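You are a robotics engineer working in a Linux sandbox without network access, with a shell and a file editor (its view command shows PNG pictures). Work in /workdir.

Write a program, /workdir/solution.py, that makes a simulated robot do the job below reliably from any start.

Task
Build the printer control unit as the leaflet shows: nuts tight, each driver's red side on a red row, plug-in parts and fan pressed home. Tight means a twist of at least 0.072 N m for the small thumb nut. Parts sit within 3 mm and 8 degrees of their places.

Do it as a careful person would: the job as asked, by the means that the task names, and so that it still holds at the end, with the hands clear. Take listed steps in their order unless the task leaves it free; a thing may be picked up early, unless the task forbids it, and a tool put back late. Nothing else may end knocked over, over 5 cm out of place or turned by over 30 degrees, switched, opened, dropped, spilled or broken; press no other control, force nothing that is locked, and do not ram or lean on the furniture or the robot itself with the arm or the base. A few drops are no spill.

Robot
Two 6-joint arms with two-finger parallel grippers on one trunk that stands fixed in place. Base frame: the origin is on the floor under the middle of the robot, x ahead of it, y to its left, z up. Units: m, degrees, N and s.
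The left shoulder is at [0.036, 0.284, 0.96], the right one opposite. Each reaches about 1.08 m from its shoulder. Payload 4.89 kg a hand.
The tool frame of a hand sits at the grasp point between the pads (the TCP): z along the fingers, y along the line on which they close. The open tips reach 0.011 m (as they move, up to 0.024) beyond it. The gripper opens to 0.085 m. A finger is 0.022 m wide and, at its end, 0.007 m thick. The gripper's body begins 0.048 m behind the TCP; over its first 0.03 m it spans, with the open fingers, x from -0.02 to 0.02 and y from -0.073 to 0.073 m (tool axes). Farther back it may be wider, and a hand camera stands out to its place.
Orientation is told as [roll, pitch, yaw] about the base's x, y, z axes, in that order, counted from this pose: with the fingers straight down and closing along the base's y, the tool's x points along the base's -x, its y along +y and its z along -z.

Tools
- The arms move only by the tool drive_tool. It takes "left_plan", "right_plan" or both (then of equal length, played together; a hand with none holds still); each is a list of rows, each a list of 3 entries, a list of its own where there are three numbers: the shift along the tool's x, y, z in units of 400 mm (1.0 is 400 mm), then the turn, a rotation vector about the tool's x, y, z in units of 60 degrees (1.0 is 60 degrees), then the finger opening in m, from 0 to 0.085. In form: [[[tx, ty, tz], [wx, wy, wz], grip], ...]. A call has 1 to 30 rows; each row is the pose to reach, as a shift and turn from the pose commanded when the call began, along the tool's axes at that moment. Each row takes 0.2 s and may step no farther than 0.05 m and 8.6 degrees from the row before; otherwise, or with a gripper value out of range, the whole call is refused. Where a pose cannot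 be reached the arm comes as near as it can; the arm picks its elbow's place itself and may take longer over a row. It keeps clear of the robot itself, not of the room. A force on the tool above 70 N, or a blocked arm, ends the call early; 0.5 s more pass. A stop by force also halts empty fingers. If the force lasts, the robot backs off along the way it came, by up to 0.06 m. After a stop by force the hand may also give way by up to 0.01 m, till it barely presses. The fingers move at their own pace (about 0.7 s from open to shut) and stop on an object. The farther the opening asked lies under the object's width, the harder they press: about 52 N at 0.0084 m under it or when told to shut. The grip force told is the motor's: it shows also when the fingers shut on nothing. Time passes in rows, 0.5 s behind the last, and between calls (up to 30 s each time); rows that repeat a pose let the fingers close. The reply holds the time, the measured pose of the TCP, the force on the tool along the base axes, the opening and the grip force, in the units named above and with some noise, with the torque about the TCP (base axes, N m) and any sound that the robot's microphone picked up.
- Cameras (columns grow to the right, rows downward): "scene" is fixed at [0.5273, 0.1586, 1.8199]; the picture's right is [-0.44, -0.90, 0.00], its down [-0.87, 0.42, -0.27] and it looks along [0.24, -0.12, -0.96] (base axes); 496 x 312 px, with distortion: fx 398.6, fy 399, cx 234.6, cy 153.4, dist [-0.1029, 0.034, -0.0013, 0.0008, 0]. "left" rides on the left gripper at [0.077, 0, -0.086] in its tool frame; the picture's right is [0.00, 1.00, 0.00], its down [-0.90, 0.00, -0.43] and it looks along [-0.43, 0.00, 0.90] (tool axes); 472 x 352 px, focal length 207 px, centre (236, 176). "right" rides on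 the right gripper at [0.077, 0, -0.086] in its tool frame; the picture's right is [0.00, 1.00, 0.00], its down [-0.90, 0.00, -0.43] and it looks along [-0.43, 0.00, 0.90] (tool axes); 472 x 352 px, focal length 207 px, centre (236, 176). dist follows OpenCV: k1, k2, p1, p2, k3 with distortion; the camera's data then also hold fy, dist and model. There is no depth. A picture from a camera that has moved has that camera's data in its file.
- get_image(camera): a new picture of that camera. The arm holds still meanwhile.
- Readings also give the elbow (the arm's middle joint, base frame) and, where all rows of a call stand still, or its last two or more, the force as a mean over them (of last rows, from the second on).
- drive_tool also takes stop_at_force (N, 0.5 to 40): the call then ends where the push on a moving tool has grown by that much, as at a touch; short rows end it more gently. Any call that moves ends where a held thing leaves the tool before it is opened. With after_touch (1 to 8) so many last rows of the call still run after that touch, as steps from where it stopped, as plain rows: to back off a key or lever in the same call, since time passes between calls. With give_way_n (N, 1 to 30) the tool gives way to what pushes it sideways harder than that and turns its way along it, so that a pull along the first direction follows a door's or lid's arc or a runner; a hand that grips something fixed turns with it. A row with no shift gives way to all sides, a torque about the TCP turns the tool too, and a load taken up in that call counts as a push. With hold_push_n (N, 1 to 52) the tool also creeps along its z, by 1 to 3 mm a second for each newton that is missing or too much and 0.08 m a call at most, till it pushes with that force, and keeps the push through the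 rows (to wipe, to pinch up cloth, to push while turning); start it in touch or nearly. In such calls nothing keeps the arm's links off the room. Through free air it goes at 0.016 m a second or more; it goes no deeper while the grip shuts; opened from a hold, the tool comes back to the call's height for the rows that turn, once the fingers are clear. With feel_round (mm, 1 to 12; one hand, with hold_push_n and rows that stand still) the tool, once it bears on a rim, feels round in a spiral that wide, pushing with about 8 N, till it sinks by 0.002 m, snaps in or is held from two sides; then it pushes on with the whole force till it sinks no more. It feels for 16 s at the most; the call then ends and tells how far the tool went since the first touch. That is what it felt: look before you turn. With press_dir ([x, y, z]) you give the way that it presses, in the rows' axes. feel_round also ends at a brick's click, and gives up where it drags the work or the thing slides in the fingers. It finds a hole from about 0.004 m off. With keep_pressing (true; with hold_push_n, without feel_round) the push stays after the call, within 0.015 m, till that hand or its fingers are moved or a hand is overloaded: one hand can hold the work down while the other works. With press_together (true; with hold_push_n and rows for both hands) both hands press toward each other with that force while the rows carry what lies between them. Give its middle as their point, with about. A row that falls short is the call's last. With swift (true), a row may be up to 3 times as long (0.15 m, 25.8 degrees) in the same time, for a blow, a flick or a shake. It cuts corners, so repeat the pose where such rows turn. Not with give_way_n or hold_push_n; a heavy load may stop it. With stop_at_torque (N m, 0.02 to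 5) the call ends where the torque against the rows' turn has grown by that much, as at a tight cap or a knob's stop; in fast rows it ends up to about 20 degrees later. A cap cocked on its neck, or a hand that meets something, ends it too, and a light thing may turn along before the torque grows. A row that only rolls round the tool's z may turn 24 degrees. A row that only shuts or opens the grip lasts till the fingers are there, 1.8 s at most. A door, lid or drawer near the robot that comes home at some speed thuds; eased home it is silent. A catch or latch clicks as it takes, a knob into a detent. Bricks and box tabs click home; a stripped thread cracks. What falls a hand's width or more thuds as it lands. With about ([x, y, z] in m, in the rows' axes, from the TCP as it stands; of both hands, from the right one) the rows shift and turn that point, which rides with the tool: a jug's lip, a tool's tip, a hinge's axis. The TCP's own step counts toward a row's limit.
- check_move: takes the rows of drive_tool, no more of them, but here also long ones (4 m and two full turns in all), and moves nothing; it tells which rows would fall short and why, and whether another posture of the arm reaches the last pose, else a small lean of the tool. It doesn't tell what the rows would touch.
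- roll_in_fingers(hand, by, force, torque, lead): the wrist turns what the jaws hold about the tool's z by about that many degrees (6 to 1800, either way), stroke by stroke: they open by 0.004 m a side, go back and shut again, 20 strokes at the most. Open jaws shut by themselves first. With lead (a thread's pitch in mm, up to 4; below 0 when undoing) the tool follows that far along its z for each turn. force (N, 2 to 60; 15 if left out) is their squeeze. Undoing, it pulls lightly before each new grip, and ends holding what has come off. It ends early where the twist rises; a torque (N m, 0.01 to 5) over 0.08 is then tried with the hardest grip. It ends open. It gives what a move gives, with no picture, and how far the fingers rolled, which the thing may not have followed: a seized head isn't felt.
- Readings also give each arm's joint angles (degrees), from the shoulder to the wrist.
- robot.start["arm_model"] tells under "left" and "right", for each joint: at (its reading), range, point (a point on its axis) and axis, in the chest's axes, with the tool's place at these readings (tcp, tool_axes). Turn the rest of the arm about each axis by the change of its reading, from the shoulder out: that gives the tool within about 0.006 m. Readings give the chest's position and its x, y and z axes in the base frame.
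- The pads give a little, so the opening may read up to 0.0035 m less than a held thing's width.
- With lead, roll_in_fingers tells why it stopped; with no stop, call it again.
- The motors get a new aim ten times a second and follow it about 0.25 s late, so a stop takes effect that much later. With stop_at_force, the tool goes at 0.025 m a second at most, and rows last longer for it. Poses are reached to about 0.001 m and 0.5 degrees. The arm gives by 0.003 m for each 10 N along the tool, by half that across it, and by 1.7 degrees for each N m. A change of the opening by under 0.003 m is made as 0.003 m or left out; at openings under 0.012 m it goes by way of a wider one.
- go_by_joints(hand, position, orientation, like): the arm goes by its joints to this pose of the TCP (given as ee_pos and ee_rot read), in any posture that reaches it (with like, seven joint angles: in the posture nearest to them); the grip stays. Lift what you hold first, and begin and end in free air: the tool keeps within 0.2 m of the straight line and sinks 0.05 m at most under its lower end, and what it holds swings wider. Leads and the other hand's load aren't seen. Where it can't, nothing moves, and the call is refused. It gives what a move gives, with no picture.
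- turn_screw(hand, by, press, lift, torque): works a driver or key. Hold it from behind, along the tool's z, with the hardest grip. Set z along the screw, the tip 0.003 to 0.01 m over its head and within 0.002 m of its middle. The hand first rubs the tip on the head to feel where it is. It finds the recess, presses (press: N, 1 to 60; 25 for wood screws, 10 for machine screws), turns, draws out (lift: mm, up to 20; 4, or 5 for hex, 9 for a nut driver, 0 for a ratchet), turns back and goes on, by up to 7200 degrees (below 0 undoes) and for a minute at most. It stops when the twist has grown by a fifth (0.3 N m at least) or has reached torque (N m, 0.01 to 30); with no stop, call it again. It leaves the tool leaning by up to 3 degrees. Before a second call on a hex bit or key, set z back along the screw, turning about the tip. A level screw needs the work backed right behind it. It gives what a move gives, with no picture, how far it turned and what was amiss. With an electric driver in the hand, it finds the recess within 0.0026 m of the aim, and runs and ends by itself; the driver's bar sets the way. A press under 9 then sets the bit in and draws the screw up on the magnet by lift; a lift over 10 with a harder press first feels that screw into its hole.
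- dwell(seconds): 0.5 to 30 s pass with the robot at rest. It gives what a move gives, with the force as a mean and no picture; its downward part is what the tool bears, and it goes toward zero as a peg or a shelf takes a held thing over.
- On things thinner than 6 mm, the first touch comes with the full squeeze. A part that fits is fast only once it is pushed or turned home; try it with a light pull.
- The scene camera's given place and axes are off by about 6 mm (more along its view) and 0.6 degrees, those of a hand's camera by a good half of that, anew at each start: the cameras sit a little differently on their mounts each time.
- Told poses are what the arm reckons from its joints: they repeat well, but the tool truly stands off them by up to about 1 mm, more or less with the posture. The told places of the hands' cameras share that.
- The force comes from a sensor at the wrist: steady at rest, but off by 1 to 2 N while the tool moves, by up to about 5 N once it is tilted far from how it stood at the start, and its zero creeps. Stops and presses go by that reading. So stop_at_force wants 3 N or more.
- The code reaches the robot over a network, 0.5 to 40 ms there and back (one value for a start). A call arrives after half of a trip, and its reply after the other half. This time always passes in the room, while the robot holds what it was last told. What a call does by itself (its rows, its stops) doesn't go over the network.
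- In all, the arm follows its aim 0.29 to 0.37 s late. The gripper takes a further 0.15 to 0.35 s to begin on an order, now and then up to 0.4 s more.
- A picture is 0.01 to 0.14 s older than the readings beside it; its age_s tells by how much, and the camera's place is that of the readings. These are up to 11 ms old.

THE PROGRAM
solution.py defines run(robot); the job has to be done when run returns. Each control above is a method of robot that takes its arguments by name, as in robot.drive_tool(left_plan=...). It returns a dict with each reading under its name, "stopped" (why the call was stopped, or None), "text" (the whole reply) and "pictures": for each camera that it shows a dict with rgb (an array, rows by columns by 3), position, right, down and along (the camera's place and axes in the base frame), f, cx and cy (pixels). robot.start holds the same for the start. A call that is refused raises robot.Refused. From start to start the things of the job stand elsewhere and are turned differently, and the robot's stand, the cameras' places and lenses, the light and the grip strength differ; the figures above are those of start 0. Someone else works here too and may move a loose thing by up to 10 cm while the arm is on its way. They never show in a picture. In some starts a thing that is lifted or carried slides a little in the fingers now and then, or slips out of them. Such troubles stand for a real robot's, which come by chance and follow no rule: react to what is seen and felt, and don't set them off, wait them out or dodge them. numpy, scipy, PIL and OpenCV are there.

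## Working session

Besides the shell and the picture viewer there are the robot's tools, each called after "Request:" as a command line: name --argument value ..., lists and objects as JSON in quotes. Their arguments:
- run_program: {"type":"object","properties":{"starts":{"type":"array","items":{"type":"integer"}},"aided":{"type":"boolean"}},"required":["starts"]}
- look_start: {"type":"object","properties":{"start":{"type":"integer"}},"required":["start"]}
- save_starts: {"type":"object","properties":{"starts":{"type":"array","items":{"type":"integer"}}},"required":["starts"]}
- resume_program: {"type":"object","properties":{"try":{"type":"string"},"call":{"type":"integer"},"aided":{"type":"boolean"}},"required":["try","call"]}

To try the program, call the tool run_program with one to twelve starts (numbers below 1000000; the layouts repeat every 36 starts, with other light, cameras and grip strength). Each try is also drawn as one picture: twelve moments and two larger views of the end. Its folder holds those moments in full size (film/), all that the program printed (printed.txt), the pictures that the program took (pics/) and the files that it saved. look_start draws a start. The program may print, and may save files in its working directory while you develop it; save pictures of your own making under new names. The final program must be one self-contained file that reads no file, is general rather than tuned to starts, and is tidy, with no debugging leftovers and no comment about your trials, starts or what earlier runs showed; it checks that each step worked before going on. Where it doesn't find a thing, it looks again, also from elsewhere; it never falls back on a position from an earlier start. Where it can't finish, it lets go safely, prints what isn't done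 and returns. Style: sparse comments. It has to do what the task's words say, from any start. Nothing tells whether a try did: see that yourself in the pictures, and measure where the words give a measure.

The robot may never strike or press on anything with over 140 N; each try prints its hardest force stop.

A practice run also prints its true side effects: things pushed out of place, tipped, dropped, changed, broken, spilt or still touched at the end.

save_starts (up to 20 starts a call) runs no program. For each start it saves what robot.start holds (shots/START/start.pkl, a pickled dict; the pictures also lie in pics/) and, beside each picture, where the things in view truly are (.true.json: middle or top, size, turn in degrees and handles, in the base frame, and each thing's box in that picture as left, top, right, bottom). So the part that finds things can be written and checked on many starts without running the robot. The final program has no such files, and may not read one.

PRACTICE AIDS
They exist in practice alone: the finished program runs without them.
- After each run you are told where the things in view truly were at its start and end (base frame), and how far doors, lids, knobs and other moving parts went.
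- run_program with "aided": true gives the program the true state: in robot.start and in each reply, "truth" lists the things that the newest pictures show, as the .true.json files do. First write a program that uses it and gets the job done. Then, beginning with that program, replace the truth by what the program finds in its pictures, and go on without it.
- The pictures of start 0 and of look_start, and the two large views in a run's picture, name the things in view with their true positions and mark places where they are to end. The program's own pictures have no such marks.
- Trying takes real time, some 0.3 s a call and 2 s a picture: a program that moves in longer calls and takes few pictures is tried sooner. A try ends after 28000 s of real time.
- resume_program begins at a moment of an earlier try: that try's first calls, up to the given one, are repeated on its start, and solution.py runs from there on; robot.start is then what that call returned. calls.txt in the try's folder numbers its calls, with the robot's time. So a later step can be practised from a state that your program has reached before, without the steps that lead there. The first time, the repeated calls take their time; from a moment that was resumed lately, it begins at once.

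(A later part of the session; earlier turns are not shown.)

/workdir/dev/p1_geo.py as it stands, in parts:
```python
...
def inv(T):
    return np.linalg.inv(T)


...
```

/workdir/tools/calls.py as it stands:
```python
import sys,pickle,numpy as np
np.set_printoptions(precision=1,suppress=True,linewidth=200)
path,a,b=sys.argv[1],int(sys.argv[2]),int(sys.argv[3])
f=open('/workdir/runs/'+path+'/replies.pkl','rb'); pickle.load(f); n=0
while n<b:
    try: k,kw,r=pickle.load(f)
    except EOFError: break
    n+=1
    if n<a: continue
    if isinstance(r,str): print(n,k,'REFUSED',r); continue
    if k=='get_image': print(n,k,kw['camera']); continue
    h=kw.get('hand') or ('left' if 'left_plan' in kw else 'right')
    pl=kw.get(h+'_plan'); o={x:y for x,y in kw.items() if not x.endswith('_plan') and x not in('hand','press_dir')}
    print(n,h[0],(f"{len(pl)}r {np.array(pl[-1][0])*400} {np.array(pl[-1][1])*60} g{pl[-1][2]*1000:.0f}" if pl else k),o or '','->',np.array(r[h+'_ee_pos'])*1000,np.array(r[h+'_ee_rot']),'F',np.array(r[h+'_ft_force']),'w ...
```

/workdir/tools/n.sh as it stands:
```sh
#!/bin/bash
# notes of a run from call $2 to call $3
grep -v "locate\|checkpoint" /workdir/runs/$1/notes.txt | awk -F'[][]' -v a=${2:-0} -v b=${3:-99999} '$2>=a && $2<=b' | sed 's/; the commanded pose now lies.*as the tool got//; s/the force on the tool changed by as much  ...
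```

```bash
cd /workdir && sed -n 1,126p dev/p3_models.py
```

```text
# ---------------------------------------------------------------- the things of the job (mm)

BOTH = (-1, 1)
STUDS = [(79 * i, 19 * j) for i in BOTH for j in BOTH]
DECK, BLOCK_TOP, STUD_TOP, STANDOFF_TOP, PCB_TOP, SOCKET_TOP = 36, 44, 56, 12, 1.6, 9.7
SOCKETS = {
    'driver': [(x, 14.5) for x in (-39, -13, 13, 39)], 'red fuse': [(-50, -15)], 'blue fuse': [(-27, -15)],
    'plug': [(27, -17), (51, -17)], 'relay': [(0, -17)]}


def mark(colour, x, y, sx, sy, z, trust=1.0, sides=4):
    return box(colour, x, y, sx, sy, z - 0.1, z + 0.02, trust=trust, sides=sides)


def supply_solids():
    yield box('case', 0, 0, 215, 115, 0, 31, trust=0.15)
    yield box('deck', 0, 0, 207.5, 109, 31, DECK, trust=0.3)
    yield mark('gold', -60, -45, 40.4, 12.4, DECK)
    for j in BOTH:
        yield box('orange', 0, 44 * j, 40.2, 12, DECK, BLOCK_TOP)
        yield mark('hole', 0, 44 * j, 30.3, 3.2, BLOCK_TOP, 0.3)
    for x, y in STUDS:
        yield rod('steel', x, y, 3.6, DECK, STUD_TOP)


def board_solids():
    top = SOCKET_TOP
    yield box('pcb', 0, 0, 180, 56, 0, PCB_TOP, trust=0.5)
    yield mark('yellow', 0, -26.85, 140.8, 2.5, PCB_TOP)
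    for x, y in STUDS:
        yield mark('gold', x, y, 11.5, 11.5, PCB_TOP, sides=28)
    for x, y in SOCKETS['driver']:
        yield box('red', x - 6.35, y, 4.7, 22.5, PCB_TOP, top)
        yield box('black', x + 2.35, y, 12.6, 22.5, PCB_TOP, top - 0.05, trust=0.5)
    for colour in ('red', 'blue'):
        x, y = SOCKETS[colour + ' fuse'][0]
        yield box(colour, x, y, 9.3, 20.9, PCB_TOP, top)
        yield mark('hole', x, y, 1.55, 14.6, top)
    x, y = SOCKETS['relay'][0]
    yield box('yellow', x, y, 17.5, 15, PCB_TOP, top)
    for i in BOTH:
        yield mark('hole', x + 4 * i, y, 1.5, 6.6, top)
    for x, y in SOCKETS['plug']:
        yield box('green', x, y, 11.3, 15.5, PCB_TOP, top)
        yield mark('hole', x, y, 6.5, 11.1, top)


def driver_solids():
    yield box('blue', 0, 0, 9.4, 14.2, 4.6, 16)
    yield box('pale', 0, 0, 10.2, 20.3, 2.5, 4.5, trust=0.3)
    for i, colour in zip(BOTH, ('red', 'black')):
        yield box(colour, 6.35 * i, 0, 2.55, 20.5, 0, 4.6)
        yield box('pins', 6.35 * i, 0, 0.64, 18.4, -6, 0, trust=0)


def fuse_solids(colour):
    yield box(colour, 0, 0, 3.9, 18.3, 0, 10.2, 0.2)
    yield box(colour, 0, 0, 5.2, 19.2, 10.2, 12.5, 0.2)
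    for j in BOTH:
        yield box('steel', 0, 4.65 * j, 0.7, 5.3, -6.3, 0, trust=0.5)


def relay_solids():
    yield box('yellow', 0, 0, 16.2, 14.8, 2, 20.2, 0.3)
    yield box('black', 0, 0, 16.1, 14.6, 0, 2)
    for i in BOTH:
        yield box('steel', 4 * i, 0, 0.8, 6, -7, 0, trust=0.2)


def plug_solids():
    yield box('green', 0, 0, 12.1, 15.9, 0, 13.9, 0.2)
    yield box('green', 0, 0, 5.8, 10.8, -7.1, 0)
    for j in BOTH:
        yield box('dull', 0, 3.8 * j, 12.2, 3.9, 2.9, 7.8, trust=0.6)
        yield mark('pale', 0, 3.75 * j, 5.7, 5.7, 13.9, 0.5, 28)


def fan_solids():
    yield box('orange', 0, 0, 44, 93.8, 35.9, 40.1)
    yield box('black', 0, 0, 40, 40, 40.1, 50, trust=0.5)
    for j in BOTH:
        yield box('orange', 0, 44.15 * j, 44, 5.5, 0, 35.9)
        yield box('orange', 0, 44 * j, 30, 2.7, -6.9, 0)


def caddy_solids():
    yield box('case', 0, 0, 186, 88, 0, 5, trust=0)
    for x in (-66, -22, 22, 66):
        yield box('case', x, 26, 21.5, 26.5, 5, 12, trust=0)
        yield from (mark('hole', x + 6.35 * i, 26, 2.6, 19.5, 12) for i in BOTH)
    for x, sx, sy in ((-80, 13, 26), (-40, 13, 26), (0, 20.5, 20), (40, 15.5, 21), (80, 15.5, 21)):
        yield box('case', x, -26, sx, sy, 5, 12, trust=0)
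    yield from (mark('hole', x, -26, 2.6, 15.5, 12) for x in (-80, -40))
    yield from (mark('hole', x, -26, 2.6, 7.5, 12) for x in (-4, 4))
    yield from (mark('hole', x, -26, 8, 12, 12) for x in (40, 80))


SHAPES = {kind: Shape(solids) for kind, solids in {
    'supply': supply_solids(), 'board': board_solids(), 'caddy': caddy_solids(), 'fan': fan_solids(),
    'driver': driver_solids(), 'relay': relay_solids(), 'plug': plug_solids(),
    'rest': [box('table', 0, 0, 122, 50, -12, 0, trust=0)], 'red fuse': fuse_solids('red'), 'blue fuse': fuse_solids('blue'),
    'standoff': [rod('white', 0, 0, 12.9, 0, 12)] + [mark('hole', 0, 0, 4.8, 4.8, z, sides=28) for z in (0.08, 12)],
    'large nut': [rod('brass', 0, 0, 23, 4, 12), rod('brass', 0, 0, 14, 0, 4), mark('hole', 0, 0, 6, 6, 12, sides=28)],
    'nut': [rod('brass', 0, 0, 15.5, 4.3, 12), rod('brass', 0, 0, 10, 0, 4.3)]
    + [mark('hole', 0, 0, 4.6, 4.6, z, sides=28) for z in (0.08, 12)]}.items()}

SUSPECTS = {  # the loose things that a patch of colour may belong to
    'orange': ('fan',), 'blue': ('driver', 'blue fuse'), 'green': ('plug',), 'red': ('red fuse', 'driver'),
    'warm': ('relay', 'nut', 'large nut', 'driver'), 'bright': ('standoff',)}
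RESTS = {  # the directions in a thing that can point up when it lies still, the likeliest first
    'supply': [Z], 'board': [Z], 'fan': [X, Y, Z, -Z], 'relay': [Y, X, -Z, Z], 'plug': [X, Y, -Z, Z],
    'driver': [unit(side - Z / 4) for side in (X, -X, Y, -Y)] + [unit(side + Z / 6) for side in (X, -X)] + [Z, -Z],
    'red fuse': [unit(X + Z / 20), Z], 'blue fuse': [unit(X + Z / 20), Z],
    'standoff': [Z, X], 'nut': [Z, -Z, X], 'large nut': [Z]}
ROUND, FUSES, FIXTURES = ('standoff', 'nut', 'large nut'), ('red fuse', 'blue fuse'), ('supply', 'caddy', 'rest', 'other')
STANDING = ROUND + ('board', 'fan')

CAMERA = frame([0.077, 0, -0.0863], axes(unit(np.array([-0.903, 0, -0.43])), unit(np.array([-0.43, 0, 0.903]))))


def fingertip(opening):
    """How far the fingertips lie beyond the TCP, in mm."""
    return np.sqrt(57.15 ** 2 - (opening / 2 - 6) ** 2) - 32.85


@functools.lru_cache(maxsize=200)
```

```bash
cd /workdir && python3 tools/calls.py 023_start18 128 139 | cut -c1-200; python3 tools/calls.py 021_start18 28 42 | cut -c1-200; python3 - <<'E'
import pickle,base64,numpy as np
exec(open('/workdir/runs/023_start18/cp_placed.py').read())
d=pickle.loads(base64.b64decode(STATE))
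np.set_printoptions(precision=4,suppress=True)
P={k:p for k,p,*_ in d['things']}
print(P['caddy']); print(P['red fuse']); print(np.linalg.inv(P['caddy'])@P['red fuse'])
E
```

```text
128 get_image left
129 l 21r [23.8 13.6  3.3] [ 23.6  -3.4 -83.9] g85  -> [842.2 159.4 805.4] [-5.2  4.1 83. ] F [0.3 0.2 0.7] w85.1 t 365.5  
130 get_image left
131 l 7r [ 7.9  0.4 10.5] [-2.2 -7.3  0.2] g19  -> [841.8 150.6 796. ] [-3.1 -3.2 83.1] F [-0.6 -0.3  0.5] w19.5 t 398.4  
132 l 1r [0. 0. 0.] [-0.  0. -0.] g19  -> [841.8 150.6 796.1] [-3.1 -3.2 83.1] F [-0.6  0.   0.6] w19.5 t 399.4  
133 l 6r [-0.1  0.1 18.6] [-0.1 -0.  -0.2] g19 {'stop_at_force': 4} -> [843.4 151.9 777.2] [-3.  -3.2 83.6] F [ 0.  -0.4  0.4] w19.5 t 401.2  
134 l 1r [ 0. -0.  0.] [-0.  0. -0.] g0  -> [843.5 152.  777.2] [-3.1 -3.2 83.7] F [-0.4 -0.2  0.2] w5.6 t 402.7  
135 l 5r [ -0.5  -0.5 -27. ] [-0.  0.  0.] g0 {'stop_at_force': 6} -> [841.8 151.1 804.3] [-3.  -3.1 83.6] F [-0.4 -0.4 -1.1] w5.6 t 404.8  
136 l 23r [-14.9  88.    0.5] [ 0.4  4.8 99.1] g0  -> [756.  175.4 799.7] [  0.1   0.2 -15.5] F [-0.4 -0.6 -0.2] w5.1 t 410.1  
137 get_image left
138 l 17r [ -34.  -176.   -35.3] [-1.  -0.1  0.1] g0  -> [741.4  -2.4 843.5] [  1.5   0.  -15.7] F [-0.1  0.2  0.3] w0.0 t 413.6 stopped in row 15 (left h 
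139 l 1r [0. 0. 0.] [-0. -0.  0.] g0  -> [741.4  -2.5 843.6] [  1.4  -0.1 -15.7] F [-0.1  0.   0.5] w0.0 t 414.5  
28 get_image left
29 l 7r [ 4.8  0.4 11.5] [ 1.6 -7.5  1.8] g19  -> [845.8 161.4 793.8] [  0.4  -7.6 -89.4] F [0.3 0.5 0.4] w18.9 t 48.2  
30 l 1r [0. 0. 0.] [ 0. -0.  0.] g19  -> [845.8 161.3 793.9] [  0.4  -7.6 -89.4] F [0.1 0.4 0.4] w18.9 t 49.1  
31 l 6r [-0.5  0.1 17.8] [-0.1 -0.1  0.2] g19 {'stop_at_force': 4} -> [845.9 158.3 776. ] [  0.4  -7.6 -89.4] F [-0.2  0.2  0.6] w18.9 t 51.0  
32 l 1r [0. 0. 0.] [ 0. -0.  0.] g0  -> [845.9 158.3 776. ] [  0.4  -7.6 -89.4] F [0.  0.  0.7] w5.1 t 52.5  
33 r 23r [-221.   525.8  117.1] [-24.5 -26.5 -43.2] g0  -> [820.6  85.5 812.8] [ 13.9 -32.4  40.4] F [-0.3 -0.1  0.3] w0.0 t 58.9  
34 r 4r [ 0.8  1.2 45. ] [ 0.1 -0.1 -0.6] g0  -> [830.1 109.  775.5] [ 13.2 -32.8  41.2] F [-0.2 -0.6  0.1] w0.0 t 60.4  
35 r 6r [11.7 -4.  18. ] [-0.1  0.1  0.2] g0 {'stop_at_force': 4} -> [830.1 109.  769.7] [ 13.2 -32.9  41.2] F [ 0.3 -0.3  1.7] w0.0 t 61.7 stopped in row 4 (right h 
36 r 6r [ 0. -0.  0.] [0. 0. 0.] g0 {'hold_push_n': 25, 'keep_pressing': True} -> [830.3 108.9 768.8] [ 13.3 -33.6  41.3] F [-5.5 -2.5 25.3] w0.0 t 63.6  
37 l 6r [ -1.2   0.1 -26.9] [0. 0. 0.] g0 {'stop_at_force': 30} -> [843.5 157.4 797.8] [  0.3  -7.5 -89.1] F [  2.   -7.5 -18. ] w5.6 t 65.5  
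38 r 2r [ -7.7   2.6 -11. ] [-0.  0.  0.] g0  -> [830.6 108.5 772.3] [ 13.3 -32.9  41.2] F [-0.6 -1.1  2.8] w0.0 t 66.6  
39 r 6r [-10.9   3.9 -66.3] [ 0. -0.  0.] g0  -> [818.1  83.7 832.4] [ 13.2 -32.8  41.2] F [ 0.1 -0.1  0. ] w0.0 t 68.5  
40 r 22r [ 375.1 -162.1 -405.5] [24.1 26.7 43.7] g0  -> [ 601.4 -440.9  930.8] [0.  0.3 0.2] F [ 0.5  1.  -0.5] w0.0 t 73.7  
41 l 13r [-103.8   34.5   38.7] [0.  0.1 0. ] g0  -> [881.8  53.  782.3] [  0.5  -7.6 -89.4] F [-0.9  0.6  7.3] w5.6 t 77.0  
42 l 7r [ 2.6 -0.2 19.8] [ 0.  0. -0.] g0 {'stop_at_force': 4} -> [882.2  52.9 782.2] [  0.5  -7.6 -89.5] F [0.3 0.3 1.5] w5.1 t 78.1 stopped in row 3 (left ha 
[[-0.0005  1.     -0.0002  0.866 ]
 [-1.     -0.0005 -0.0003  0.1998]
 [-0.0003  0.0002  1.      0.7322]
 [ 0.      0.      0.      1.    ]]
[[ 0.9995 -0.0285 -0.0094  0.8463]
 [ 0.0283  0.9993 -0.0239  0.1558]
 [ 0.01    0.0236  0.9997  0.7458]
 [ 0.      0.      0.      1.    ]]
[[-0.0288 -0.9993  0.0236  0.044 ]
 [ 0.9995 -0.029  -0.0092 -0.0196]
 [ 0.0099  0.0233  0.9997  0.0137]
 [ 0.      0.      0.      1.    ]]
```

```bash
cd /workdir && cat tools/sub.py; sed -n 1,79p dev/p1_geo.py; grep -n "restore" dev/*.py | head; tools/n.sh 022_start18 536 700 170 | grep -v -E "^\[[0-9]+\] (locate|hold|review)" | head -40
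```

```text
def sub(p,a,b):
    import glob; p=glob.glob('/workdir/dev/'+p+'*.py')[0]
    s=open(p).read(); assert s.count(a)==1,(p,a,s.count(a)); open(p,'w').write(s.replace(a,b))
def between(p,a,b,new):
    """replaces from the start of a up to the start of b"""
    import glob; p=glob.glob('/workdir/dev/'+p+'*.py')[0]
    s=open(p).read(); assert s.count(a)==1,(p,a,s.count(a)); i=s.index(a); j=s.index(b,i+1) if b else len(s); open(p,'w').write(s[:i]+new+s[j:])
"""Builds the printer control unit: standoffs, mainboard, nuts, drivers, fuses, relay, plugs, fan."""
import contextlib
import functools
import itertools

import cv2
import numpy as np
from scipy.spatial.transform import Rotation

MM = 0.001
DEG = np.pi / 180
X, Y, Z = np.eye(3)
HANDS = ('left', 'right')
OTHER = {'left': 'right', 'right': 'left'}


# ---------------------------------------------------------------- geometry

def unit(v):
    return v / np.maximum(np.linalg.norm(v, axis=-1, keepdims=True), 1e-12)


def rot(vector):
    return cv2.Rodrigues(np.array(vector, float))[0]


def rotvec(R):
    return Rotation.from_matrix(R[:3, :3]).as_rotvec()


def frame(p=(0, 0, 0), R=None):
    T = np.eye(4)
    T[:3, 3] = p
    if R is not None:
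        T[:3, :3] = R[:3, :3]
    return T


def spin(axis, degrees):
    return frame(R=rot(axis * degrees * DEG))


def inv(T):
    return np.linalg.inv(T)


def apply(T, points):
    return np.asarray(points) @ T[:3, :3].T + T[:3, 3]


def shifted(T, by):
    return frame(by) @ T


def nudged(T, step):
    """T shifted by step[:3] and turned about its own origin by step[3:], in the outer axes."""
    return frame(T[:3, 3] + step[:3], rot(step[3:6]) @ T[:3, :3])


def axes(y, z):
    return np.stack([np.cross(y, z), y, z], 1)


def gap(A, B):
    """Distance in mm and angle in degrees between two poses."""
    return np.linalg.norm(A[:3, 3] - B[:3, 3]) / MM, np.linalg.norm(rotvec(inv(A) @ B)) / DEG


def heading(T):
    return np.arctan2(T[1, 0], T[0, 0]) / DEG


DOWN = np.diag([-1.0, 1.0, -1.0])


def downward(p, yaw=0.0, pitch=0.0):
    return frame(p, rot(Z * yaw * DEG) @ rot(Y * pitch * DEG) @ DOWN)


dev/debug.py:62:def restore(w,state=None):
dev/g4.py:3:    robot=Counting(robot); w=Builder(robot); restore(w)
[536] SETBACK red fuse Setback('the fingers did not get hold of it') take
[537] === slot 14 blue fuse
[542] draw out blue fuse True [-0.3223  0.5244  3.5633] [-30.  -0.  -0.] [ 0.2008 -0.0538 -0.9781]
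[551] draw out blue fuse True [-1.4327 -0.1204  3.676 ] [-30.  -0.  -0.] [ 0.2008 -0.0538 -0.9781]
[556] draw out blue fuse True [-2.0457 -0.2703  4.562 ] [-30.  -0.  -0.] [ 0.4067  0.     -0.9135]
[563] draw out blue fuse True [-2.5033 -0.0604  4.7775] [-30.  -0.  -0.] [ 0.4067  0.     -0.9135]
[574] draw out blue fuse True [-2.7387 -0.1786  5.6867] [-30.  -0.  -0.] [ 0.4067  0.     -0.9135]
[581] draw out blue fuse True [-2.5385 -0.2909  4.5401] [-30.  -0.  -0.] [ 0.4067  0.     -0.9135]
[586] draw out blue fuse True [-2.424  -0.4239  4.9598] [-30.  -0.  -0.] [ 0.4067  0.     -0.9135]
[593] draw out blue fuse True [-3.3964  0.1691  5.0231] [-30.  -0.  -0.] [ 0.4067  0.     -0.9135]
[602] draw out blue fuse True [-2.3223  0.2743  5.8807] [-30.  -0.  -0.] [ 0.4067  0.     -0.9135]
[605] SETBACK blue fuse Setback('it could not be made out well enough') pick
[608] draw out blue fuse True [-2.4194  0.0017  4.9624] [-55.  -0.  -0.] [ 0.4067  0.     -0.9135]
[617] draw out blue fuse True [-2.1063  0.2877  5.2198] [-55.  -0.  -0.] [ 0.4067  0.     -0.9135]
[622] draw out blue fuse True [-2.1866  0.1393  5.1068] [-30.  -0.  -0.] [ 0.4067  0.     -0.9135]
[633] draw out blue fuse True [-2.9095 -0.6083  5.1111] [-55.  -0.  -0.] [ 0.4067  0.     -0.9135]
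[640] draw out blue fuse True [-2.3945 -0.6117  4.4021] [-55.  -0.  -0.] [ 0.4067  0.     -0.9135]
[645] draw out blue fuse True [-2.7321 -0.2103  4.4635] [-55.  -0.  -0.] [ 0.4067  0.     -0.9135]
[652] draw out blue fuse True [-2.2735 -0.5429  4.4164] [-55.  -0.  -0.] [ 0.4067  0.     -0.9135]
[663] draw out blue fuse True [-1.6672  0.148   5.0232] [-80.  -0.  -0.] [ 0.4067  0.     -0.9135]
[670] draw out blue fuse True [-2.0287  0.1267  4.9732] [-80.  -0.  -0.] [ 0.4067  0.     -0.9135]
[679] draw out blue fuse True [-2.8509 -0.0653  4.6222] [-80.  -0.  -0.] [ 0.4067  0.     -0.9135]
[683] SETBACK blue fuse Setback('it could not be made out well enough') pick
[683] memory MB 375 cpu 283
```

```bash
cd /workdir && cat dev/p6_scene.py
```

```text
# ---------------------------------------------------------------- what lies where

DEBUG = __import__('collections').deque(maxlen=3)
NOTE = print
LANDMARK = {'supply': 'warm', 'board': 'blue'}
MOUNT_SPREADS = np.repeat((3 * MM, 0.35 * DEG), 3)
ANY_TURN = Rotation.from_quat(np.random.default_rng(0).normal(size=(700, 4))).as_matrix()


class Thing:
    def __init__(self, kind, pose, shape=None):
        self.kind, self.pose, self.shape = kind, pose, shape or SHAPES[kind]
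        self.placed, self.failures, self.views, self.quality = False, 0, [], 1

    @property
    def centre(self):
        return apply(self.pose, self.shape.centre)

    @property
    def solid(self):
        return self.shape, self.pose

    def distance(self, points):
        return self.shape.distance(apply(inv(self.pose), points))

    def perched(self, scene):
        """Whether it is a small part that has fallen on the unit."""
        return self.shape.radius < 0.03 and self.centre[2] > scene.table + 0.033


@functools.lru_cache
def resting_turns(kind, rest=0):
    up, step = RESTS[kind][rest], 3 if SHAPES[kind].radius > 0.08 else 10
    lying = Rotation.align_vectors([Z], [up])[0].as_matrix()
    yaws = [0] if kind in ROUND and abs(up[2]) == 1 else range(0, 360, step)
    return np.array([rot(Z * yaw * DEG) @ lying for yaw in yaws])


def guesses(kind, turns, view, sign, blob, floor, aloft=False):
    """Poses of a thing, one for each turn, that put its patch of that sign on the blob.

    The thing rests on the floor given; if it is aloft, the patch itself is at that height.
    """
    shape = SHAPES[kind]
    poses = np.tile(np.eye(4), (len(turns), 1, 1))
    poses[:, :3, :3] = turns
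    poses[:, :3, 3] = view.on_plane(blob.mean(0), floor) - turns @ shape.centre
    poses[:, 2, 3] = floor - (turns[:, 2] @ shape.corners.T).min(1)
    for _ in range(2):
        counts = skin_counts(shape, poses, view) * (SIGN_OF[shape.skin[2]] == SIGNS.index(sign))
        middle = counts @ shape.skin[0] / np.maximum(counts.sum(1, keepdims=True), 1e-6)
        middle = np.einsum('nij,nj->ni', turns, middle) + poses[:, :3, 3]
        poses[:, :3, 3] += view.on_plane(np.tile(blob.mean(0), (len(turns), 1)), floor if aloft else middle[:, 2]) - middle
    return poses


def best_of(shape, poses, views, count):
    """The poses that agree best, leaving out near copies of a better one."""
    chosen = []
    for T in poses[np.argsort(-agreement(shape, poses, views)[0])[:25 * count]]:
        if len(chosen) < count and all(gap(T, other)[0] > 15 or gap(T, other)[1] > 60 for other in chosen):
            chosen.append(T)
    return chosen


def nearest_views(views, point, count):
    seeing = [view for view in views if view.shows(point, 8 * MM)]
    return sorted(seeing, key=lambda view: np.linalg.norm(view.pose[:3, 3] - point))[:count]


class Scene:
    """The table, the line where the leaflets stand, and the things in front of them."""

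    def __init__(self):
        self.things, self.recent, self.table, self.front, self.back, self.sides = [], [], None, None, None, None

    def all(self, *kinds):
        return [thing for thing in self.things if thing.kind in kinds]

    def one(self, kind):
        return next(iter(self.all(kind)), None)

    def loose(self, kind):
        return [thing for thing in self.all(kind) if not thing.placed]

    def others(self, thing):
        return [other.solid for other in self.things if other is not thing]

    def room(self, shape, T, skip=()):
        """The least distance in mm from a shape to the things and the leaflets; 30 at most."""
        corners, into = apply(T, shape.corners), inv(T)
        least = min(30 * MM, self.back - corners[:, 0].max())
        for thing in self.things:
            if thing not in skip and shape.distance(apply(into, thing.centre)) < thing.shape.radius + max(least, 0):
                dots = apply(into @ thing.pose, thing.shape.dots)
                dots = dots[(np.abs(dots - shape.centre) < shape.extent + max(least, 0)).all(1)]
                least = min(least, thing.distance(corners).min(), shape.distance(dots).min(initial=1))
        return least / MM

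    def height(self, shape, T):
        """How many mm a shape stays above the table."""
        return (apply(T, shape.corners)[:, 2].min() - self.table) / MM

    def find_large(self, kind, sign, views, floors):
        shape, turns, found = SHAPES[kind], resting_turns(kind), []
        for view in views:
            for blob in sorted(view.blobs(sign), key=len)[-8:]:
                where = view.on_plane(blob.mean(0), np.mean(floors))
                if len(blob) > 30 and where[0] < (self.back or 1.2) and abs(where[1]) < 0.7:
                    poses = np.concatenate([guesses(kind, turns, view, sign, blob, floor) for floor in floors])
                    found += best_of(shape, poses, [view], len(floors))
        if not found:
            return None
        lift, lean = (1, 0) if len(floors) == 1 else (6, 5 * (kind == 'board'))
        results = [climb(shape, T, nearest_views(views, apply(T, shape.centre), 5), (4, 4, lift, lean, lean, 2), 5 + lean)
                   for T in best_of(shape, np.array(found), views, 5)]
        T, _, share = max(results, key=lambda result: result[1])
        return T if share > 0.25 else None

    def shift(self, thing, T):
        """Gives a thing a new pose; what is built on the supply goes along."""
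        change = T @ inv(thing.pose)
        for other in self.things:
            if other is thing or thing.placed and other.placed:
                other.pose = change @ other.pose

    def locate(self, thing, view, held=()):
        """Measures the supply or the board in a picture; tells whether it was found."""
        def fitted(T):
            return refine(thing.shape, T, [view], (3, 3, 1, lean, lean, 1.5), self.others(thing) + list(held), reaches=(6, 4, 2.5, 2))

        lean = 0.15 if thing.placed else 1
        fit = near = fitted(thing.pose)
        if near.quality < 0.55:
            starts = [thing.pose @ frame(axis * step * MM) for axis in (X, Y) for step in (-14, -7, 7, 14)]
            T = self.find_large(thing.kind, LANDMARK[thing.kind], [view], [thing.pose[2, 3]])
            starts += [T] * int(T is not None and not (thing.placed and gap(T, thing.pose)[1] > 60))
            fit = max([near] + [fitted(T) for T in starts], key=lambda fit: fit.support * (1.2 if fit is near else 1))
        DEBUG.append(('locate', thing.kind, fit.quality, fit.support, gap(fit.pose, thing.pose)))
        if fit.quality > 0.36 and fit.support > 60 or fit is near and fit.quality > 0.5 and fit.support > 25:
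            self.shift(thing, fit.pose)
            thing.views = [view]
            return True
        return False

    def plan_view(self, views, image, height, scale):
        """The mean of image(view) over the views, laid flat at a height; also the x and y of rows and columns."""
        xs, ys = np.arange(0.55, 1.25, scale), np.arange(-0.6, 0.7, scale)
        points = np.stack([*np.meshgrid(xs, ys, indexing='ij'), np.full((len(xs), len(ys)), height)], -1)
        total, weight = np.zeros((2, len(xs), len(ys)), np.float32)
        for view in views:
            uv = view.project(points)
            free = cv2.erode(view.free * (view.painted(self.others(None)) < 0), np.ones((7, 7), np.uint8))
            say = view.sample(free, uv) / np.linalg.norm(points - view.pose[:3, 3], axis=-1) ** 4
            total, weight = total + say * view.sample(image(view), uv), weight + say
        return (total / np.maximum(weight, 1e-6)).astype(np.float32), xs, ys

    def find_bounds(self, views):
        """The white feet of the leaflets make one long bright step across the table, and its front edge another."""
        def steps(view):
            return np.clip(-cv2.Sobel(np.log(view.image[..., 0] + 20), -1, 0, 1, ksize=5) / -40, -1, 1)

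        plan, xs, _ = self.plan_view(views, steps, self.table, 2 * MM)
        depths = apply(self.one('supply').pose, SHAPES['supply'].corners)[:, 0]
        self.back = xs[(plan.mean(1) * (xs > depths.max() - 0.01)).argmax()]
        self.front = xs[(np.abs(np.median(plan, 1)) * (xs < min(depths.min() + 0.02, self.back - 0.2))).argmax()]

    def find_caddy(self, views):
        """The caddy is as grey as the table, but its slots and the sides of its blocks are dark."""
        def grooves(view):
            light = np.log(cv2.GaussianBlur(view.image[..., 0], (0, 0), 0.7) + 20)
            grey = 1 - cv2.dilate(view.signs[:5].max(0), np.ones((9, 9), np.uint8)) / np.float32(255)
            return np.minimum(cv2.morphologyEx(light, cv2.MORPH_BLACKHAT, np.ones((9, 9), np.uint8)), 0.6) * grey

        shape, scale, half = SHAPES['caddy'], 2.5 * MM, 42
        plan, xs, ys = self.plan_view(views, grooves, self.table + 10 * MM, scale)
        plan[xs > self.back - 0.01] = 0
        grid = np.stack([*np.mgrid[-half:half + 1, -half:half + 1] * scale, np.full((2 * half + 1,) * 2, 10 * MM)], -1)
        blocks = (shape.distance(grid) < 0).astype(np.float32)
        plate = (shape.distance(grid - Z * 8 * MM) < 0).astype(np.float32)
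        pattern, found = blocks - plate * blocks.sum() / plate.sum(), []
        for yaw in range(0, 360, 3):
            turned = cv2.warpAffine(pattern, cv2.getRotationMatrix2D((half, half), yaw, 1), pattern.shape)
            _, score, _, (column, row) = cv2.minMaxLoc(cv2.filter2D(plan, -1, turned, borderType=cv2.BORDER_CONSTANT))
            found.append((score, frame([xs[row], ys[column], self.table], rot(Z * yaw * DEG))))
        fits = [refine(shape, T, nearest_views(views, T[:3, 3], 3), (4, 4, 0.5, 0.1, 0.1, 3), self.others(None), reaches=(5, 4, 3, 2))
                for _, T in sorted(found, key=lambda entry: -entry[0])[:6]]
        best = max(fits, key=lambda fit: fit.support)
        if best.quality > 0.25:
            self.things.append(Thing('caddy', best.pose))

    def floors(self, view, blob):
        """The heights of the surfaces that a small thing seen at a blob may lie on."""
        floors = [self.table]
        for kind, levels in (('caddy', (5, 12)), ('supply', (DECK,)), ('board', (PCB_TOP, SOCKET_TOP))):
            for thing, level in itertools.product(self.all(kind), levels):
                floor = thing.pose[2, 3] + level * MM
                if (np.abs(apply(inv(thing.pose), view.on_plane(blob.mean(0), floor + 6 * MM))[:2]) < thing.shape.half[0, :2] + 0.02).all():
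                    floors.append(floor)
        return [floor for floor in floors if floor == max(floors) or not self.hidden(view.pose, view.on_plane(blob.mean(0), floor + 10 * MM))]

    def triangulate(self, view, sign, blob):
        """The height at which the latest pictures from elsewhere show a blob's colour on its line of sight, and those pictures."""
        heights = self.table + np.arange(0, 0.09, 0.002)
        points = view.on_plane(np.tile(blob.mean(0), (len(heights), 1)), heights)
        others = [other for other in self.recent if unit(other.pose[:3, 3] - points[25]) @ unit(view.pose[:3, 3] - points[25]) < 0.97]
        votes = np.array([other.sample(cv2.blur((other.signs[SIGNS.index(sign)] > 127).astype(np.float32), (11, 11)),
                                       other.project(points)[None])[0] for other in others]).reshape(-1, len(heights))
        best = votes.sum(0).argmax()
        return heights[best], [other for other, vote in zip(others, votes) if vote[best] > 0.3]

    def lodged(self, thing):
        """Whether a plug-in part stands upright in the caddy, where it may sit tight."""
        return thing.kind not in STANDING and thing.pose[2, 2] > 0.9 and any(
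            caddy.distance(thing.pose[:3, 3] - Z * 8 * MM) < 2 * MM for caddy in self.all('caddy'))

    def on_unit(self, view, blob):
        """Whether a blob is seen against the supply, the board or what is built on them."""
        return any(self.accounts(thing, view, blob, 3) > 0.5 for thing in self.all(*LANDMARK))

    def hidden(self, camera, point):
        """Whether something stands between a camera and what lies at a point."""
        to = apply(inv(camera), point)
        solids = [(thing.shape, inv(camera) @ thing.pose) for thing in self.things if np.linalg.norm(thing.centre - point) > 8 * MM]
        return first_hit(solids, unit(to)[None])[0][0] < np.linalg.norm(to) - 10 * MM

    def exposure(self, camera, thing):
        """The share of a thing that no other thing hides from a camera."""
        to = apply(inv(camera) @ thing.pose, thing.shape.dots[::len(thing.shape.dots) // 40])
        depths = first_hit([(shape, inv(camera) @ T) for shape, T in self.others(thing)], unit(to))[0]
        return np.mean(depths > np.linalg.norm(to, axis=1) - 10 * MM)

    def witnesses(self, views, point, count=3):
        return nearest_views([view for view in views if not self.hidden(view.pose, point)], point, count)

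    def weigh(self, kind, T, views, leaning):
        """A thing fitted to the views by colour and then by outline, with a merit for how well it fits and rests."""
        shape, give = SHAPES[kind], np.array((2, 2, 3, 12, 12, 6) if leaning else (2, 2, 0.3, 1, 1, 6))
        T = climb(shape, T, views, give * 0.8, 5 if leaning else 3, 48 if leaning else 24)[0]
        near = [thing.solid for thing in self.things if thing.distance(apply(T, shape.centre)) < 0.04]
        fit = refine(shape, T, views, give, near, reaches=(2.5, 2))
        (score,), (area,) = agreement(shape, fit.pose[None], views)
        thing = Thing(kind, fit.pose)
        thing.views, thing.share, thing.quality = views, score / max(area, 1), fit.quality
        afloat = abs(min(self.room(shape, fit.pose), self.height(shape, fit.pose))) * (fit.pose[2, 2] < 0.95 or kind in ROUND)
        usual = abs(fit.pose[2, :3] @ RESTS[kind][0]) > 0.9 and fit.pose[2, 2] > -0.5
        thing.merit = (score + 3 * fit.support - 1.2 * fit.length) / len(views) + 25 * usual - 20 * max(afloat - 1, 0)
        return thing

    def identify(self, sign, view, blob, views, tries=3, kinds=None):
        """The thing that best explains a blob, or an unknown obstacle, or None."""
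        found, floors = [], self.floors(view, blob)
        uneven = floors != [self.table]
        height, partners = self.triangulate(view, sign, blob) if kinds and uneven else (None, [])
        for floor, kind in itertools.product([height] if partners else floors, kinds or SUSPECTS[sign]):
            point = view.on_plane(blob.mean(0), floor + 8 * MM)
            seeing = [view] + (partners[::-1] or [other for other in self.witnesses(views, point) if other is not view])[:2]
            choices = [resting_turns(kind, rest) for rest, up in enumerate(RESTS[kind]) if up[2] < 1 or kind not in FUSES or uneven]
            for rest, choice in enumerate(choices + [ANY_TURN] * (uneven and tries > 3)):
                poses = guesses(kind, choice, view, sign, blob, floor, bool(partners))
                for T in best_of(SHAPES[kind], poses, seeing, tries - 1 if rest in (0, len(choices)) else 1):
                    search = ((12, 12, 0, 0, 0, 15), 6, 48) if kind == 'fan' else ((1.5, 1.5, 0, 0, 0, 5), 2, 20)
                    T, score, _ = climb(SHAPES[kind], T, seeing, *search)
                    found.append((score / len(seeing) * (1 if rest else 1.3), kind, T, seeing))
        found.sort(key=lambda entry: -entry[0])
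        found = [self.weigh(kind, T, seeing, leaning) for score, kind, T, seeing in found[:tries] if score > 0
                 for leaning in {False, uneven}]
        thing = max(found, key=lambda thing: thing.merit, default=None)
        DEBUG.append((sign, len(blob), found, thing and self.accounts(thing, view, blob, 1.2)))
        if thing and thing.merit > 35 and thing.share > 0.18 and thing.quality > 0.3 and self.accounts(thing, view, blob, 1.2) > 0.75:
            return thing
        spread = view.on_plane(blob, self.table + 10 * MM)
        (x, y), sides, yaw = cv2.minAreaRect((spread[:, :2] / MM).astype(np.float32))
        if sign != 'bright' and min(sides) > 14 and not uneven and not kinds:
            shape = Shape([box('table', 0, 0, *sides, 0, 28, trust=0)])
            return Thing('other', frame([x * MM, y * MM, self.table], rot(Z * yaw * DEG)), shape)
        return None

    @staticmethod
    def accounts(thing, view, blob, slack):
        """The share of a blob's pixels that look at a thing, or past it by less than slack mm."""
        eye, radius = view.pose[:3, 3], thing.shape.radius + slack * MM
        rays = view.rays(blob[::1 + len(blob) // 40].astype(float)) @ view.pose[:3, :3].T
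        nearest = rays @ (thing.centre - eye)
        if np.linalg.norm(eye + rays * nearest[:, None] - thing.centre, axis=1).min() > radius:
            return 0
        depths = nearest[:, None] + np.arange(-radius, radius, 1.5 * slack * MM)
        return (thing.distance(eye + rays[:, None] * depths[..., None]).min(1) < slack * MM).mean()

    def take_in(self, views, wanted=None):
        """Adds what these views show that is not known yet; on the unit itself, only things of the wanted kind."""
        blobs = [(sign, view, blob) for view in views for sign in SUSPECTS for blob in view.blobs(sign)]
        blobs = [(sign, view, blob, view.on_plane(blob.mean(0), self.table + 6 * MM)) for sign, view, blob in blobs]
        blobs.sort(key=lambda b: (list(SUSPECTS).index(b[0]), not b[1].shows(b[3], 12 * MM), -len(b[2])))
        for sign, view, blob, where in blobs:
            on_unit = self.on_unit(view, blob)
            where = view.on_plane(blob.mean(0), self.table + 0.05) if on_unit else where
            distance = np.linalg.norm(view.pose[:3, 3] - where)
            area = len(blob) * (distance / view.f / MM) ** 2
            inside = self.front - 0.02 < where[0] < self.back - 4 * MM and abs(where[1]) < 0.66
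            if not inside or distance > (0.42 if len(views) > 1 else 0.3) or area < 30 or not view.shows(where, 12 * MM * (len(views) == 1)):
                continue
            known = [thing for thing in self.things if thing.kind not in ('caddy', 'rest', *LANDMARK) and not (on_unit and thing.placed)]
            if any(self.accounts(thing, view, blob, 3) > 0.5 for thing in known):
                continue
            if on_unit:
                thing = wanted in SUSPECTS[sign] and self.identify(sign, view, blob, [], 6, [wanted])
            else:
                thing = self.on_table(view, sign, blob, views) and self.identify(sign, view, blob, views)
            if thing:
                self.things.append(thing)

    def review(self, view, target=None, wanted=None):
        """Forgets the loose things that have gone, measures the target anew, and adds what has turned up."""
        if target and target.kind in LANDMARK:
            if not self.locate(target, view):
                raise Moved(f'the {target.kind} is not where it was')
            target = None
        if target and target.perched(self):
            wanted = target.kind
        if wanted:
            base = next(thing for thing in self.all('board') + self.all('supply') if thing.placed)
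            if view.shows(base.centre) and np.linalg.norm(base.centre - view.pose[:3, 3]) < 0.25:
                self.locate(base, view)
            view.discount([thing.solid for thing in self.things if thing.placed or thing.kind == 'board'])
            self.recent = self.recent[-3:] + [view]
        for thing in [thing for thing in self.things if thing.kind not in FIXTURES + ('board',) and not thing.placed]:
            near = np.linalg.norm(thing.centre - view.pose[:3, 3]) < 0.25
            if thing is target or near and view.shows(thing.centre, 10 * MM) and not self.hidden(view.pose, thing.centre):
                blobs = [(sign, blob) for sign in SUSPECTS if thing.kind in SUSPECTS[sign] for blob in view.blobs(sign)
                         if self.accounts(thing, view, blob, 4) > 0.4]
                if not blobs or thing is target:
                    self.things.remove(thing)
                if blobs and thing is target:
                    sign, blob = max(blobs, key=lambda entry: len(entry[1]) * (thing.kind != 'driver' or entry[0] == 'blue'))
                    unmoved = agreement(thing.shape, thing.pose[None], [view])[0][0] > 0
                    better = self.identify(sign, view, blob, thing.views * int(unmoved), 6, wanted and [wanted])
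                    if better and better.kind != 'other':
                        vars(thing).update(vars(better), failures=thing.failures)
                    else:
                        thing.failures += 1
                    if thing.failures < 5:
                        self.things.append(thing)
        self.things = [thing for thing in self.things if thing.kind != 'other' or not view.shows(thing.centre, thing.shape.radius)
                       or np.linalg.norm(thing.centre - view.pose[:3, 3]) > 0.25 or self.hidden(view.pose, thing.centre + Z * 0.02)]
        self.take_in([view], wanted)

    def on_table(self, view, sign, blob, views):
        """Whether other views show the blob's colour at the same place, unlike things on the floor."""
        points = view.on_plane(np.tile(blob[len(blob) // 2], (12, 1)), self.table + np.linspace(0, 0.06, 12))
        others = [other for other in self.witnesses(views, points[1], count=4) if other is not view]
        votes = [other.sample(cv2.dilate(other.signs[SIGNS.index(sign)], np.ones((7, 7), np.uint8)), other.project(points)[None])[0]
                 for other in others]
        return not others or np.mean(votes, 0).max() > 75


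def turned_round(view, T):
    """Whether a driver, seen along its rows, shows its red side where the pose T has the black one."""
    end = np.sign(apply(inv(T), view.pose[:3, 3])[1]) * 10.25
    red, black = (view.sample(view.signs[SIGNS.index('red')], view.project(apply(T, points * MM))[None]).mean() / 255
                  for side in BOTH for points in [np.array([(side * x, end, z) for x in (5.7, 6.35, 7) for z in (1, 2, 3, 4)])])
    return black > max(red, 0.35)


def find_mount(view):
    """How a camera sits on its hand, from where it sees the fingers."""
    def fit(start, reaches):
        result = Fit([(view, view.gripper, lambda x: inv(nudged(start, x)), [])], MOUNT_SPREADS, reaches)
        return result.support, nudged(start, result.x)

    starts = [shifted(CAMERA, CAMERA[:3, :3] @ offset * MM) for offset in itertools.product((-6, -3, 0, 3, 6), (-4, 0, 4), (-4, 0, 4))]
    return fit(max((fit(start, (4, 3)) for start in starts), key=lambda result: result[0])[1], (3, 2))[1]


def calibrate(views, things):
    """Refines the cameras' mounts together with the poses of large, level things that several views show."""
    arms = list(dict.fromkeys(view.arm for view in views))

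    def mount(arm, x):
        return nudged(arm.mount, x[6 * arms.index(arm):])

    def pose(thing, x):
        k = 6 * len(arms) + 4 * things.index(thing)
        return nudged(thing.pose, np.concatenate([x[k:k + 3], Z * x[k + 3]]))

    terms = [(view, view.gripper, lambda x, arm=arm: inv(mount(arm, x)), [])
             for arm in arms for view in [view for view in views if view.arm is arm][:3]]
    terms += [(view, thing.shape, lambda x, v=view, t=thing: inv(v.tool @ mount(v.arm, x)) @ pose(t, x),
               [other.solid for other in things if other is not thing])
              for thing in things for view in views if np.linalg.norm(view.pose[:3, 3] - thing.centre) < 0.36]
    x = Fit(terms, np.concatenate([MOUNT_SPREADS] * len(arms) + [[3 * MM] * 3 + [DEG]] * len(things)), (4, 3, 2, 2)).x
    for thing in things:
        thing.pose = pose(thing, x)
    for arm in arms:
        arm.mount = mount(arm, x)
```

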